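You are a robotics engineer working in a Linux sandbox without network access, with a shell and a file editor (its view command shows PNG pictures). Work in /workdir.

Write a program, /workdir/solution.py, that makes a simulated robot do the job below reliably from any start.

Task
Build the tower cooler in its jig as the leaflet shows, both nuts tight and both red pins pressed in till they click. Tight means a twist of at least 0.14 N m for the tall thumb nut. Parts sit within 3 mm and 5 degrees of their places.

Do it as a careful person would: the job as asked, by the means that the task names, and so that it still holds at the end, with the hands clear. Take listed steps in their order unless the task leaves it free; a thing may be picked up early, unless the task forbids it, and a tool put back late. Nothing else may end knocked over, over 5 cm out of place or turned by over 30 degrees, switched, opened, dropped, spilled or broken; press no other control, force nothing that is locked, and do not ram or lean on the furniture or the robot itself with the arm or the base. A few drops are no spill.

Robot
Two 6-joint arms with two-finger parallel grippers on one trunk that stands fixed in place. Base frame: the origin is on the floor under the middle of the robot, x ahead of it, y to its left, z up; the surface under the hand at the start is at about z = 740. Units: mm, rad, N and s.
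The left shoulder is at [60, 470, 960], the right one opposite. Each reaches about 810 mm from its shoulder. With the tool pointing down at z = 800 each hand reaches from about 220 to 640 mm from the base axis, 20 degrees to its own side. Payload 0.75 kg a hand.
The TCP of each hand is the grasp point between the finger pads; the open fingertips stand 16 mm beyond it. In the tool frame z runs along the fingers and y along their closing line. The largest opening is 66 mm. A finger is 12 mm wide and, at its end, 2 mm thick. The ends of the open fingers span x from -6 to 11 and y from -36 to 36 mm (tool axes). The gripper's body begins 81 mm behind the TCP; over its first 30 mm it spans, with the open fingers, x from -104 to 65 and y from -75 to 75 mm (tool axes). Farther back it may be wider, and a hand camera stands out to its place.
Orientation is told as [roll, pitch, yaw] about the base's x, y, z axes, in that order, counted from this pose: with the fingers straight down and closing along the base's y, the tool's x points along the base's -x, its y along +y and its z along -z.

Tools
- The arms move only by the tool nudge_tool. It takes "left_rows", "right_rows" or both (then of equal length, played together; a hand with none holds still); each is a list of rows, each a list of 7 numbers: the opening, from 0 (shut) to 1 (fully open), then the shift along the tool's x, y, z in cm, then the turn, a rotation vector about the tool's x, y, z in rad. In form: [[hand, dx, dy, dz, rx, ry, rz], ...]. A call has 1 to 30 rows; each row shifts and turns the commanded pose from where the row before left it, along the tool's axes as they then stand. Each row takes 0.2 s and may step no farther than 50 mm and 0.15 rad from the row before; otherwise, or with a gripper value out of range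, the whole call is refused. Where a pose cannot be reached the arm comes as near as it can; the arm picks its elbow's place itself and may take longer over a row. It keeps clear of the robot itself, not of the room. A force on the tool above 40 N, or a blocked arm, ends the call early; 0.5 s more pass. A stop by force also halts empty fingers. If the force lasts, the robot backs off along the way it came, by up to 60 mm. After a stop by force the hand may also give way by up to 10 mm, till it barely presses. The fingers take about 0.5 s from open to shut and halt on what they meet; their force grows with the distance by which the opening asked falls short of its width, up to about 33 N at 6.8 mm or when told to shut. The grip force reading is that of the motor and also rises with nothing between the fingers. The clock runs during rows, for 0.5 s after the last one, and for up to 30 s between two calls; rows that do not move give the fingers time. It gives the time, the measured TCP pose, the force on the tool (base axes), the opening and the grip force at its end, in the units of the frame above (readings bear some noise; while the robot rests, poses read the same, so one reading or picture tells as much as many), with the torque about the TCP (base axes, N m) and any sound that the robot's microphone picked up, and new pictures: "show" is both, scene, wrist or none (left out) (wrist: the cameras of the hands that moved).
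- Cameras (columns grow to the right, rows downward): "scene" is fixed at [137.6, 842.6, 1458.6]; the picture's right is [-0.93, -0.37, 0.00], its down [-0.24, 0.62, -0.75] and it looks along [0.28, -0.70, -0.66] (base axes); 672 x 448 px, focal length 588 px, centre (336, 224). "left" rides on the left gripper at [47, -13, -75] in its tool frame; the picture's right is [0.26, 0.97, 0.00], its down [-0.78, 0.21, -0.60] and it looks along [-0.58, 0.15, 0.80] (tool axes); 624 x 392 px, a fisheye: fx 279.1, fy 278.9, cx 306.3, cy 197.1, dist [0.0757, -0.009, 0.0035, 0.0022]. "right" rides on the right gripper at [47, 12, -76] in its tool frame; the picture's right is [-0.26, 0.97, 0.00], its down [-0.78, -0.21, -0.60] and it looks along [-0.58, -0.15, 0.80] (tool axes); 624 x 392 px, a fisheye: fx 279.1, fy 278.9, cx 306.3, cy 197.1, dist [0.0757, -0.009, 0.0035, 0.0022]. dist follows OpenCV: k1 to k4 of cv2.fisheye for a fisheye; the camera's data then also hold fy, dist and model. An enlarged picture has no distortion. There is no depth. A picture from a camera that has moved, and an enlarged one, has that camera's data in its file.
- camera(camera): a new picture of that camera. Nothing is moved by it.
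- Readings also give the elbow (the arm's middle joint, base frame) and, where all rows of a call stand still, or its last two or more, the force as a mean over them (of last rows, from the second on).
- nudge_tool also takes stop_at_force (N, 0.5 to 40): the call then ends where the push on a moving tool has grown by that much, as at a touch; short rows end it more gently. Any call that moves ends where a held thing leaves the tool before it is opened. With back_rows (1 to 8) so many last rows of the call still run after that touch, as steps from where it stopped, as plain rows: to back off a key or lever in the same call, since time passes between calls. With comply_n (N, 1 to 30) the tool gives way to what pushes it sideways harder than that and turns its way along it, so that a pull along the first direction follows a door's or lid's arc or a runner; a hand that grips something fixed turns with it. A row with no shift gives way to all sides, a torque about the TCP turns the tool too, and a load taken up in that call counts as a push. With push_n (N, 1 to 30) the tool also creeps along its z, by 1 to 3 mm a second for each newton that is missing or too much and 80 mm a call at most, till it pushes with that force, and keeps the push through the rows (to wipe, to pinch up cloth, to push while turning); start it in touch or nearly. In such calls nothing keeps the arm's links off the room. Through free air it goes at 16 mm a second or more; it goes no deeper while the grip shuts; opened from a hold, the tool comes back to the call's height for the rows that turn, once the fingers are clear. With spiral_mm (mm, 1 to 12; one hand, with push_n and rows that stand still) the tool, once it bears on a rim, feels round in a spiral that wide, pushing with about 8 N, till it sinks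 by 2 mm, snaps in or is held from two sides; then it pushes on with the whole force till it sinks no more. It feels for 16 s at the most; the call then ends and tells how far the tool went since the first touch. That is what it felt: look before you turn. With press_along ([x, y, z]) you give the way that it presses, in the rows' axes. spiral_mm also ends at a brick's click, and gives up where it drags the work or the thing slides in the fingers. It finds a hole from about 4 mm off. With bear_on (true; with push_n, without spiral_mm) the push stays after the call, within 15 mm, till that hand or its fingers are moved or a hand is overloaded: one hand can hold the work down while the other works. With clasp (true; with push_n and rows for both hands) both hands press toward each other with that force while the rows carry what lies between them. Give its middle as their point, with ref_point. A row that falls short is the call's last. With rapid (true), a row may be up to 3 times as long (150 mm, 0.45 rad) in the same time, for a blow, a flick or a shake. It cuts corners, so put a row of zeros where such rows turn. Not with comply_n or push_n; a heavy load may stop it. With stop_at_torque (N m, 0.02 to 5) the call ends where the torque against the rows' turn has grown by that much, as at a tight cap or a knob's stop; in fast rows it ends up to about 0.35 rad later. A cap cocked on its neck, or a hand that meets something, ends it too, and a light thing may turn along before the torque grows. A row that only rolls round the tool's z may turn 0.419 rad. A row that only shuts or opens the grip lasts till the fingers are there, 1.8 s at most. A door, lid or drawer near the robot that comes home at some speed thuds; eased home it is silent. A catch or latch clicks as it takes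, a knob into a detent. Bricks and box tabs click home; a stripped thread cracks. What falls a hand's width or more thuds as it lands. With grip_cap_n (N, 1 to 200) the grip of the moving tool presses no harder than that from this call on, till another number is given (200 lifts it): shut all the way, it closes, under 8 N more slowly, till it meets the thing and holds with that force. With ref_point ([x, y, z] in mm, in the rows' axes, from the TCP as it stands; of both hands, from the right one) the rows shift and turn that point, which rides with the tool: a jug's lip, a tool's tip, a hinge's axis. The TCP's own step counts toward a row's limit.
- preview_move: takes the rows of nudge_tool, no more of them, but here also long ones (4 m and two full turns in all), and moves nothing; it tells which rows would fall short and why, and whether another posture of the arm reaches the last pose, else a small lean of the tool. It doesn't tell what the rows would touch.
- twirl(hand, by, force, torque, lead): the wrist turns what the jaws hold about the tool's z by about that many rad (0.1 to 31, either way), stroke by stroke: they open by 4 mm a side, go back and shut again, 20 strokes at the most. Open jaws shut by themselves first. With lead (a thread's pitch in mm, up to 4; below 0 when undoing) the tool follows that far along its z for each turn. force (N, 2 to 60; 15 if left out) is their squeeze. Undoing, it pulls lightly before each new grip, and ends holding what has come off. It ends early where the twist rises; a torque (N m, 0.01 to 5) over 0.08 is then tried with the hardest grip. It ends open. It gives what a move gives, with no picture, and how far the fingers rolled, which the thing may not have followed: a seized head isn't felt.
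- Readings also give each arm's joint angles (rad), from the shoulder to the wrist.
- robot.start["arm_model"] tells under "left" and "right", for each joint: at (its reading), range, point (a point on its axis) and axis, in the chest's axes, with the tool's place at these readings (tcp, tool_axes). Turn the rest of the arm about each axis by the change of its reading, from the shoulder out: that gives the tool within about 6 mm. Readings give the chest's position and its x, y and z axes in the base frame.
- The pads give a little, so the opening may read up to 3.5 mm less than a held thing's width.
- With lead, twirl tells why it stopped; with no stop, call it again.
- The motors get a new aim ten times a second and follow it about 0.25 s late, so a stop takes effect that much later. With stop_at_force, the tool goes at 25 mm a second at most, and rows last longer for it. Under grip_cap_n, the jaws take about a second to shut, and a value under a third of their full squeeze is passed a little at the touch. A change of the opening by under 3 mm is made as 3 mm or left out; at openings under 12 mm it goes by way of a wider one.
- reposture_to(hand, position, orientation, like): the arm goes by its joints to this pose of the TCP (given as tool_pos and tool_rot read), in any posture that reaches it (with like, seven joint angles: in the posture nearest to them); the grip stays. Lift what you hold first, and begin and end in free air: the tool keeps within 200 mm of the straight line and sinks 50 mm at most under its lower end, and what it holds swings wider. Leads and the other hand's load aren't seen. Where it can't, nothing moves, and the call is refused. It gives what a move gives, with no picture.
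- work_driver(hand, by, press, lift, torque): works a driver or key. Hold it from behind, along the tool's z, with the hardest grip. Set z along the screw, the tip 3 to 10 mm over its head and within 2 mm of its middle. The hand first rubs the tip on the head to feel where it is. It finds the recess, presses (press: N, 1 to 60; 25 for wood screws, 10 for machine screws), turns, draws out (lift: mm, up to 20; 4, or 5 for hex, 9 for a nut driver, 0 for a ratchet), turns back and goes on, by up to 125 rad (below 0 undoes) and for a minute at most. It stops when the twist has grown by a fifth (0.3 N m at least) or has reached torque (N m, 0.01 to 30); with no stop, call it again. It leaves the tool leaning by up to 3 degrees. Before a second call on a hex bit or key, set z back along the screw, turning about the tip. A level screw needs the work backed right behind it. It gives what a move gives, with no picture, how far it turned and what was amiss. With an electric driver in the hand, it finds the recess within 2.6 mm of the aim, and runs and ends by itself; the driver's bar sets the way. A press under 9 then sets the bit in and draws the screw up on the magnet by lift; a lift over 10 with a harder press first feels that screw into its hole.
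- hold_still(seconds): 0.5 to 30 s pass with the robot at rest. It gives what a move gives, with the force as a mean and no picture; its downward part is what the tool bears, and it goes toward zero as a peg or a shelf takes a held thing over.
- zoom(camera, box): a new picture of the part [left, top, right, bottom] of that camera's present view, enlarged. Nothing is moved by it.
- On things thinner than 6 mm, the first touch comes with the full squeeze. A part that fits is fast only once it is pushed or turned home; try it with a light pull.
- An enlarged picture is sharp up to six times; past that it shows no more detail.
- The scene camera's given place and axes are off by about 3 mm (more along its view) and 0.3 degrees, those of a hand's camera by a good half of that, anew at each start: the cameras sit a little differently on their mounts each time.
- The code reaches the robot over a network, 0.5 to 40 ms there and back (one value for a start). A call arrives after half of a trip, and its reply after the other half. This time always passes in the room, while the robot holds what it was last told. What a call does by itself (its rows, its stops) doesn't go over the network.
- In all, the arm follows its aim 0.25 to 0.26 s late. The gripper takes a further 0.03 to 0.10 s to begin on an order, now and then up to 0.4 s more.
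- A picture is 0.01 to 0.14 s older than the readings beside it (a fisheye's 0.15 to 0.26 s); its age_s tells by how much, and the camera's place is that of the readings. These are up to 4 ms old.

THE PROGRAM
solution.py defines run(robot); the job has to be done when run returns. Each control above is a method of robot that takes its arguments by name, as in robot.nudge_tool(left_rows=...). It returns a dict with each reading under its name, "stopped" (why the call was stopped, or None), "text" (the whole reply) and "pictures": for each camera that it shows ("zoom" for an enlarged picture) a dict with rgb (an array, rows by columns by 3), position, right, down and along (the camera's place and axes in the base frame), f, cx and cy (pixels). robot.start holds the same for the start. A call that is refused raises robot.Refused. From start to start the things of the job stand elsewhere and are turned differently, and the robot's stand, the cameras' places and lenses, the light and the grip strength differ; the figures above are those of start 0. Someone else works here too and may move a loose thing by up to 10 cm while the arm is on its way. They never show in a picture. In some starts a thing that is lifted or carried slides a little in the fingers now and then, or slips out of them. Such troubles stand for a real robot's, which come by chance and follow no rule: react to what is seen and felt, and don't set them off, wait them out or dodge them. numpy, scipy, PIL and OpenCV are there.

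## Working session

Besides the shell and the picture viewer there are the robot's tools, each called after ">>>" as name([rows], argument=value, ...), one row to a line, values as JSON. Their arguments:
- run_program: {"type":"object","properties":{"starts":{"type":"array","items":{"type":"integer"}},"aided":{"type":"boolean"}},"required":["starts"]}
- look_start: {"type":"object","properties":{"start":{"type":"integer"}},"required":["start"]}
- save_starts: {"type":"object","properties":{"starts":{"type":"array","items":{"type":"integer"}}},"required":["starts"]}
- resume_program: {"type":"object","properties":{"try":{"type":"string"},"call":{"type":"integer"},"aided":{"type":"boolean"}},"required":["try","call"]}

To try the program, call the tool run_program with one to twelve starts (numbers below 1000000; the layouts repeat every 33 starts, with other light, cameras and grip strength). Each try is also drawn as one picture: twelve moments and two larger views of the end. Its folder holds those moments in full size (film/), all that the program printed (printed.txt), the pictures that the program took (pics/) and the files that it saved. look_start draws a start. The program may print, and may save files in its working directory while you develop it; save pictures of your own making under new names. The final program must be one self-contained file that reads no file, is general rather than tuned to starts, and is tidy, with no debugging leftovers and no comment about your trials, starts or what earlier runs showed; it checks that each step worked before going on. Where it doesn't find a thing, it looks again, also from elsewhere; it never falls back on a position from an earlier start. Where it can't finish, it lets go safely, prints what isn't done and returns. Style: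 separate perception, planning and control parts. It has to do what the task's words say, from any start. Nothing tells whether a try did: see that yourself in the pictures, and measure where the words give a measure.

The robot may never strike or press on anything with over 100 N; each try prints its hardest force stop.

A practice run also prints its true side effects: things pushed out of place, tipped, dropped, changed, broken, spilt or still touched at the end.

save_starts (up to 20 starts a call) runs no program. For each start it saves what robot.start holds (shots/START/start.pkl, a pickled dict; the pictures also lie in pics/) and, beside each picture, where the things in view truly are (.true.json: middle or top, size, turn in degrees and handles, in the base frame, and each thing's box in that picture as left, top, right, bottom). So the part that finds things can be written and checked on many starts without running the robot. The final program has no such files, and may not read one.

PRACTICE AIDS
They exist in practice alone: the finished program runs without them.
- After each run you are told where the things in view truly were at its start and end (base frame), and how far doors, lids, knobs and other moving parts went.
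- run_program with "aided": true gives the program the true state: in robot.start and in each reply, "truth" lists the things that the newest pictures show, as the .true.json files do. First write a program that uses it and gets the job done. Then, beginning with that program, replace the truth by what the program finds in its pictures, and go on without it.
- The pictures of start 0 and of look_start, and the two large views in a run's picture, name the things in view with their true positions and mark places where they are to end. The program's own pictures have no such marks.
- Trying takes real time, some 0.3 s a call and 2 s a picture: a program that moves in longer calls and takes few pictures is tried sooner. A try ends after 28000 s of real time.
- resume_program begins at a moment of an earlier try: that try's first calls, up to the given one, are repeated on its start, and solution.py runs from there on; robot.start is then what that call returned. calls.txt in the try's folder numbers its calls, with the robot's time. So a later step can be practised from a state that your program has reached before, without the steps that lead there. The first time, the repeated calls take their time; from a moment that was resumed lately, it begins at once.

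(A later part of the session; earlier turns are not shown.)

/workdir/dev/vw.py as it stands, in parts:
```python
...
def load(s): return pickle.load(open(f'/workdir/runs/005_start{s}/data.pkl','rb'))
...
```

View /workdir/v/b.png

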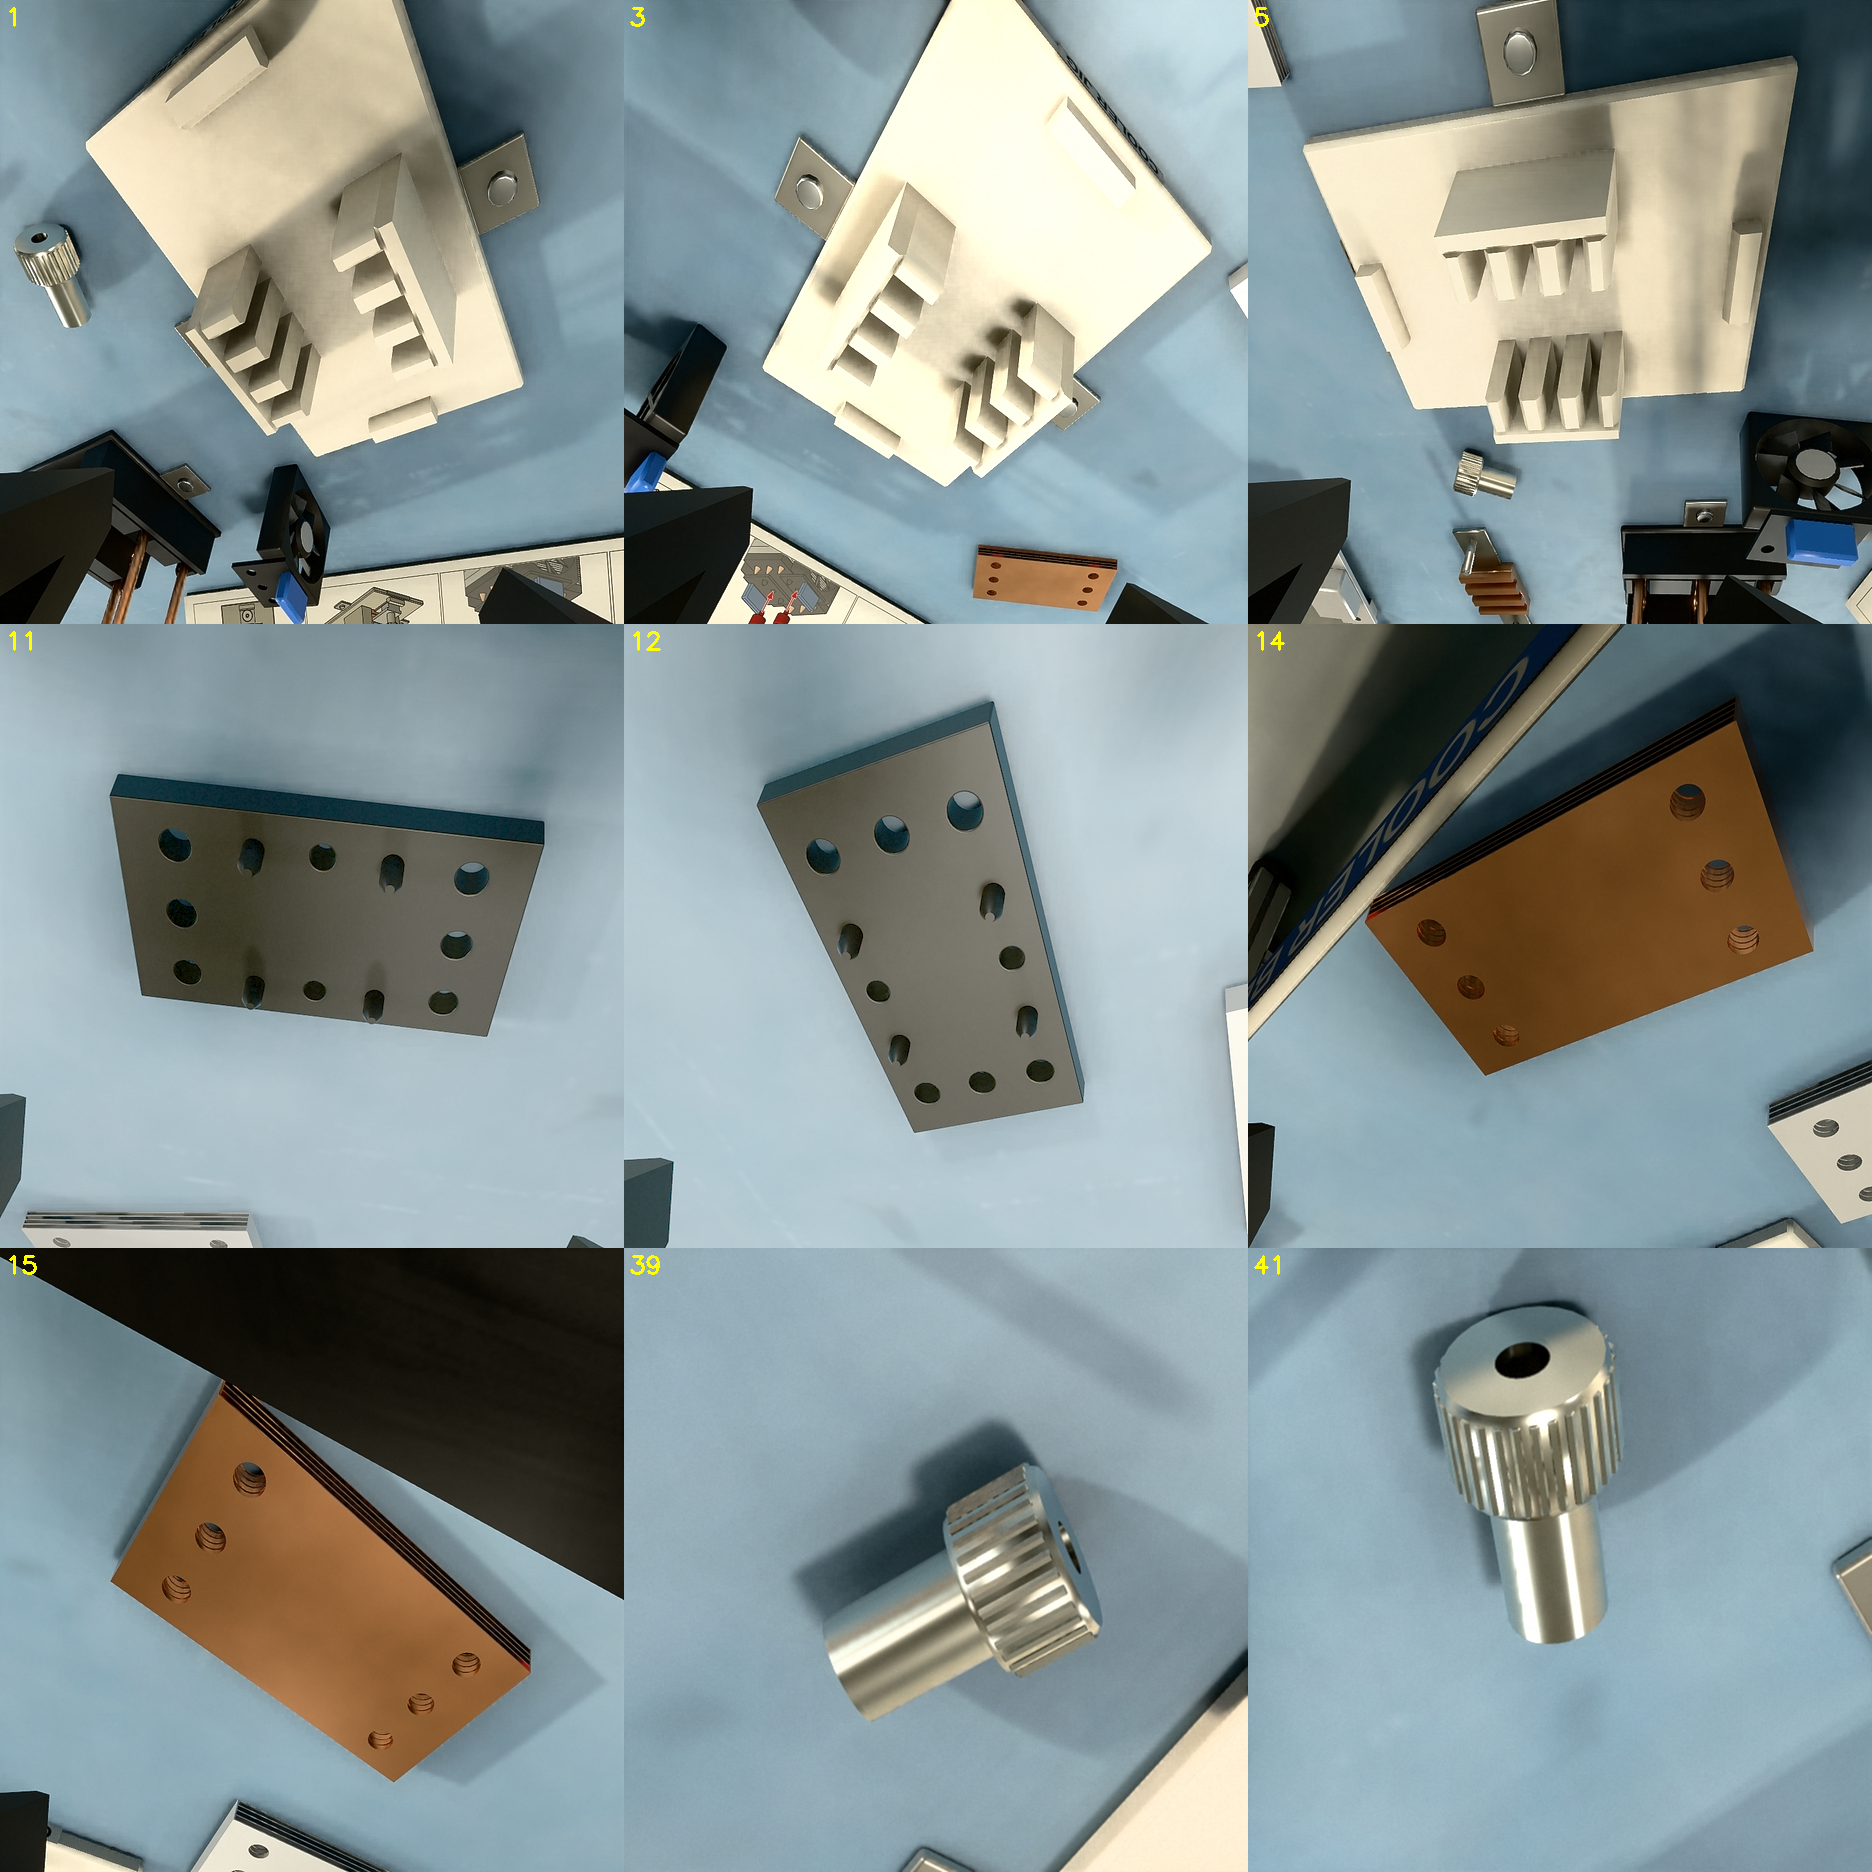

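View /workdir/v/a.png

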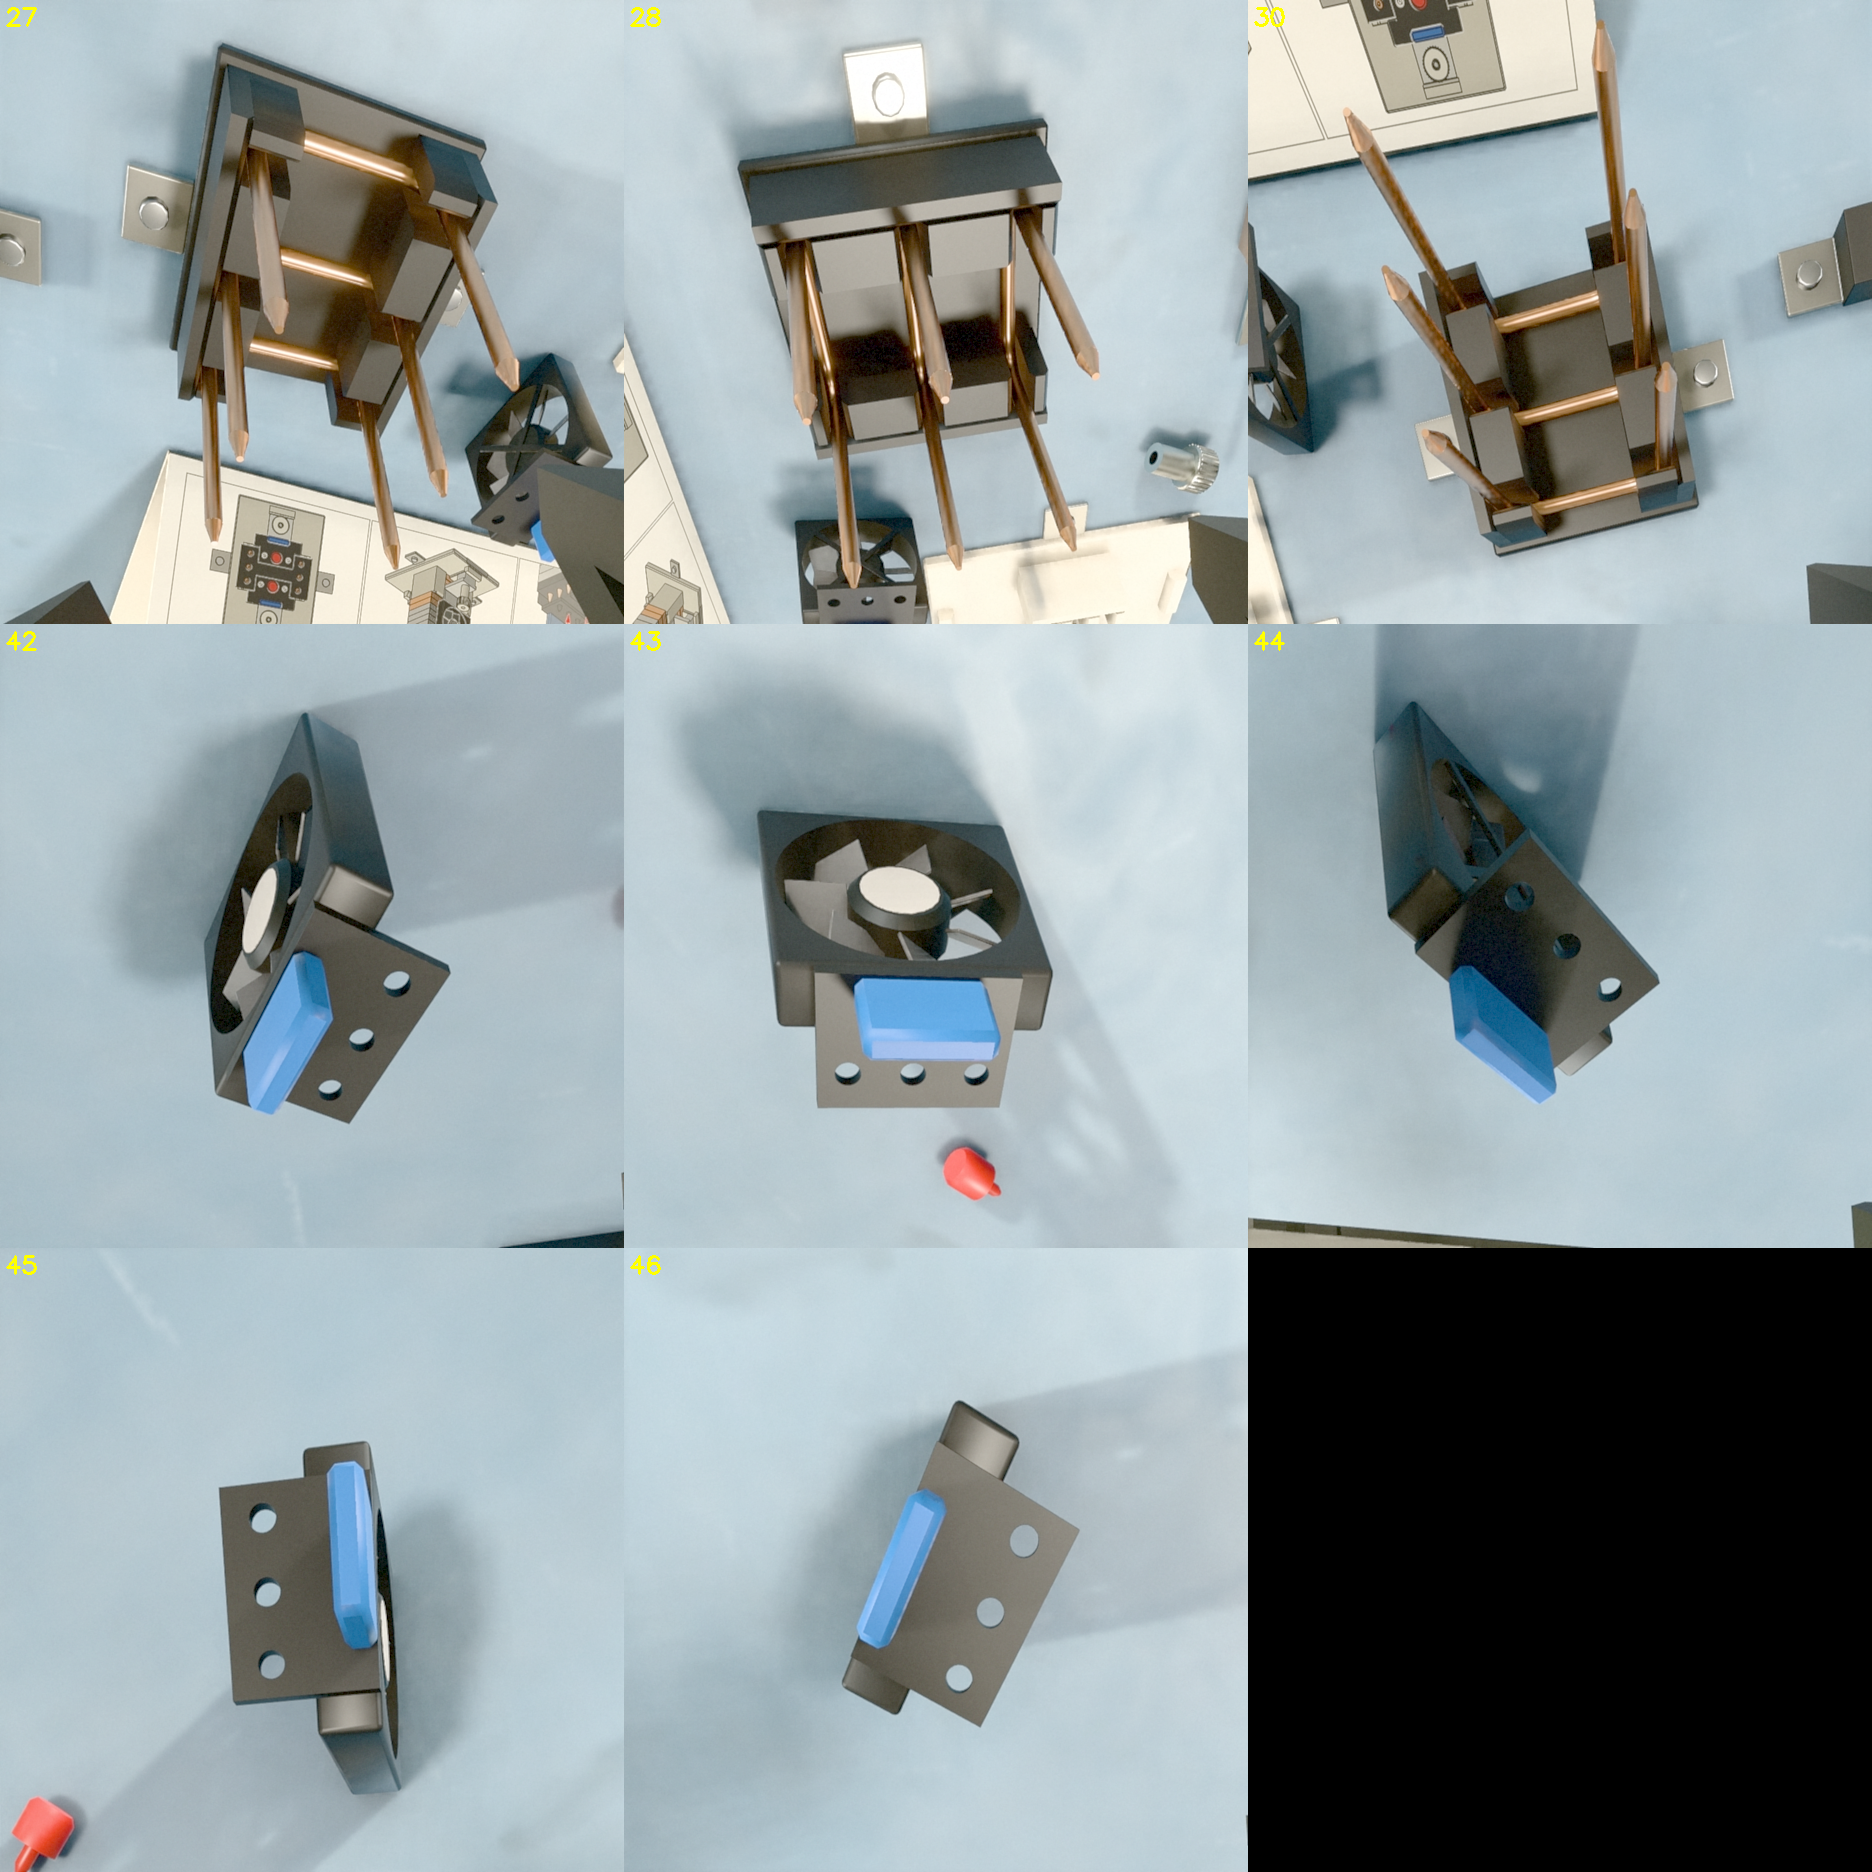

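```bash
cd /workdir; cat > dev/meas.py <<'EOF'
import numpy as np, json
from scipy.optimize import least_squares
c=json.load(open('/workdir/runs/002_start0/pics/009_zoom.json')); print(c)
C=np.array(c['position']); R=np.array([c['right'],c['down'],c['along']])
def ray(p): return R.T@[(p[0]-c['cx'])/c['f'],(p[1]-c['cy'])/c['f'],1]
def on(p,z): d=ray(p); return C+d*(z-C[2])/d[2]
def hgt(b,t,z):
    B=on(b,z); d=ray(t); s=((B-C)[:2]@d[:2])/(d[:2]@d[:2]); return (C+s*d)[2]-z
h=hgt((502,429),(502,415),740); print('plate',h)
cs=np.array([on(p,746) for p in [(56,296),(190,113),(611,217),(502,416)]]); o=cs.mean(0); o[2]=740; print(o,(cs-o).round(1))
print('wall',hgt((215,308),(213,218),746),hgt((365,349),(366,256),746),hgt((455,204),(459,110),746))
for p in [(215,308),(365,349),(389,312),(455,204),(432,237),(414,232),(114,226),(139,233),(507,329),(532,335),(300,204),(288,200)]: print(p,(on(p,746)-o).round(1))
print('stop',hgt((114,226),(113,208),746),hgt((532,335),(534,319),746))
for p in [(213,218),(366,256),(371,247),(306,82),(311,74),(459,110),(455,118),(333,124),(346,127),(351,96),(363,99),(378,134),(391,137),(421,146),(437,149)]: print('top',p,(on(p,786)-o).round(1))
for p in [(215,400),(283,418),(306,374),(259,381)]: print('tab',(on(p,742)-o).round(1))
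EOF
python3 dev/meas.py
```

```text
{'position': [137.6, 842.6, 1458.6], 'right': [-0.9294, -0.369, 0.0], 'down': [-0.2443, 0.6154, -0.7494], 'along': [0.2765, -0.6965, -0.6621], 'f': 3290.3, 'cx': 369.6, 'cy': 358.4, 'age_s': 0.097}
plate 6.100952828271602
[464.62216626  48.32626142 740.        ] [[ 79.6  54.1   6. ]
 [ 79.1 -54.7   6. ]
 [-79.5 -54.2   6. ]
 [-79.2  54.9   6. ]]
wall 38.497635970675674 39.634939063549155 40.6386377099974
(215, 308) [27.7 40.1  6. ]
(365, 349) [-26.3  40.9   6. ]
(389, 312) [-26.8  20.6   6. ]
(455, 204) [-27.1 -41.1   6. ]
(432, 237) [-26.1 -21.4   6. ]
(414, 232) [-19.5 -21.6   6. ]
(114, 226) [77.3 13.3  6. ]
(139, 233) [67.7 13.6  6. ]
(507, 329) [-66.2  14.3   6. ]
(532, 335) [-74.9  14.1   6. ]
(300, 204) [ 22.6 -21.4   6. ]
(288, 200) [ 27.3 -21.9   6. ]
stop 7.906926365342542 6.991119654857812
top (213, 218) [26.5 41.5 46. ]
top (366, 256) [-26.8  41.2  46. ]
top (371, 247) [-26.6  36.4  46. ]
top (306, 82) [ 26.6 -37.6  46. ]
top (311, 74) [ 26.7 -42.5  46. ]
top (459, 110) [-27.5 -42.1  46. ]
top (455, 118) [-27.8 -37.5  46. ]
top (333, 124) [  9.2 -19.2  46. ]
top (346, 127) [  4.5 -19.3  46. ]
top (351, 96) [  9.4 -35.9  46. ]
top (363, 99) [  4.9 -35.9  46. ]
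top (378, 134) [ -6.9 -19.7  46. ]
top (391, 137) [-11.6 -19.8  46. ]
top (421, 146) [-22.6 -18.9  46. ]
top (437, 149) [-28.2 -19.3  46. ]
tab [11.3 77.9  2. ]
tab [-12.5  77.7   2. ]
tab [-11.3  55.3   2. ]
tab [ 1.7 64.1  2. ]
```

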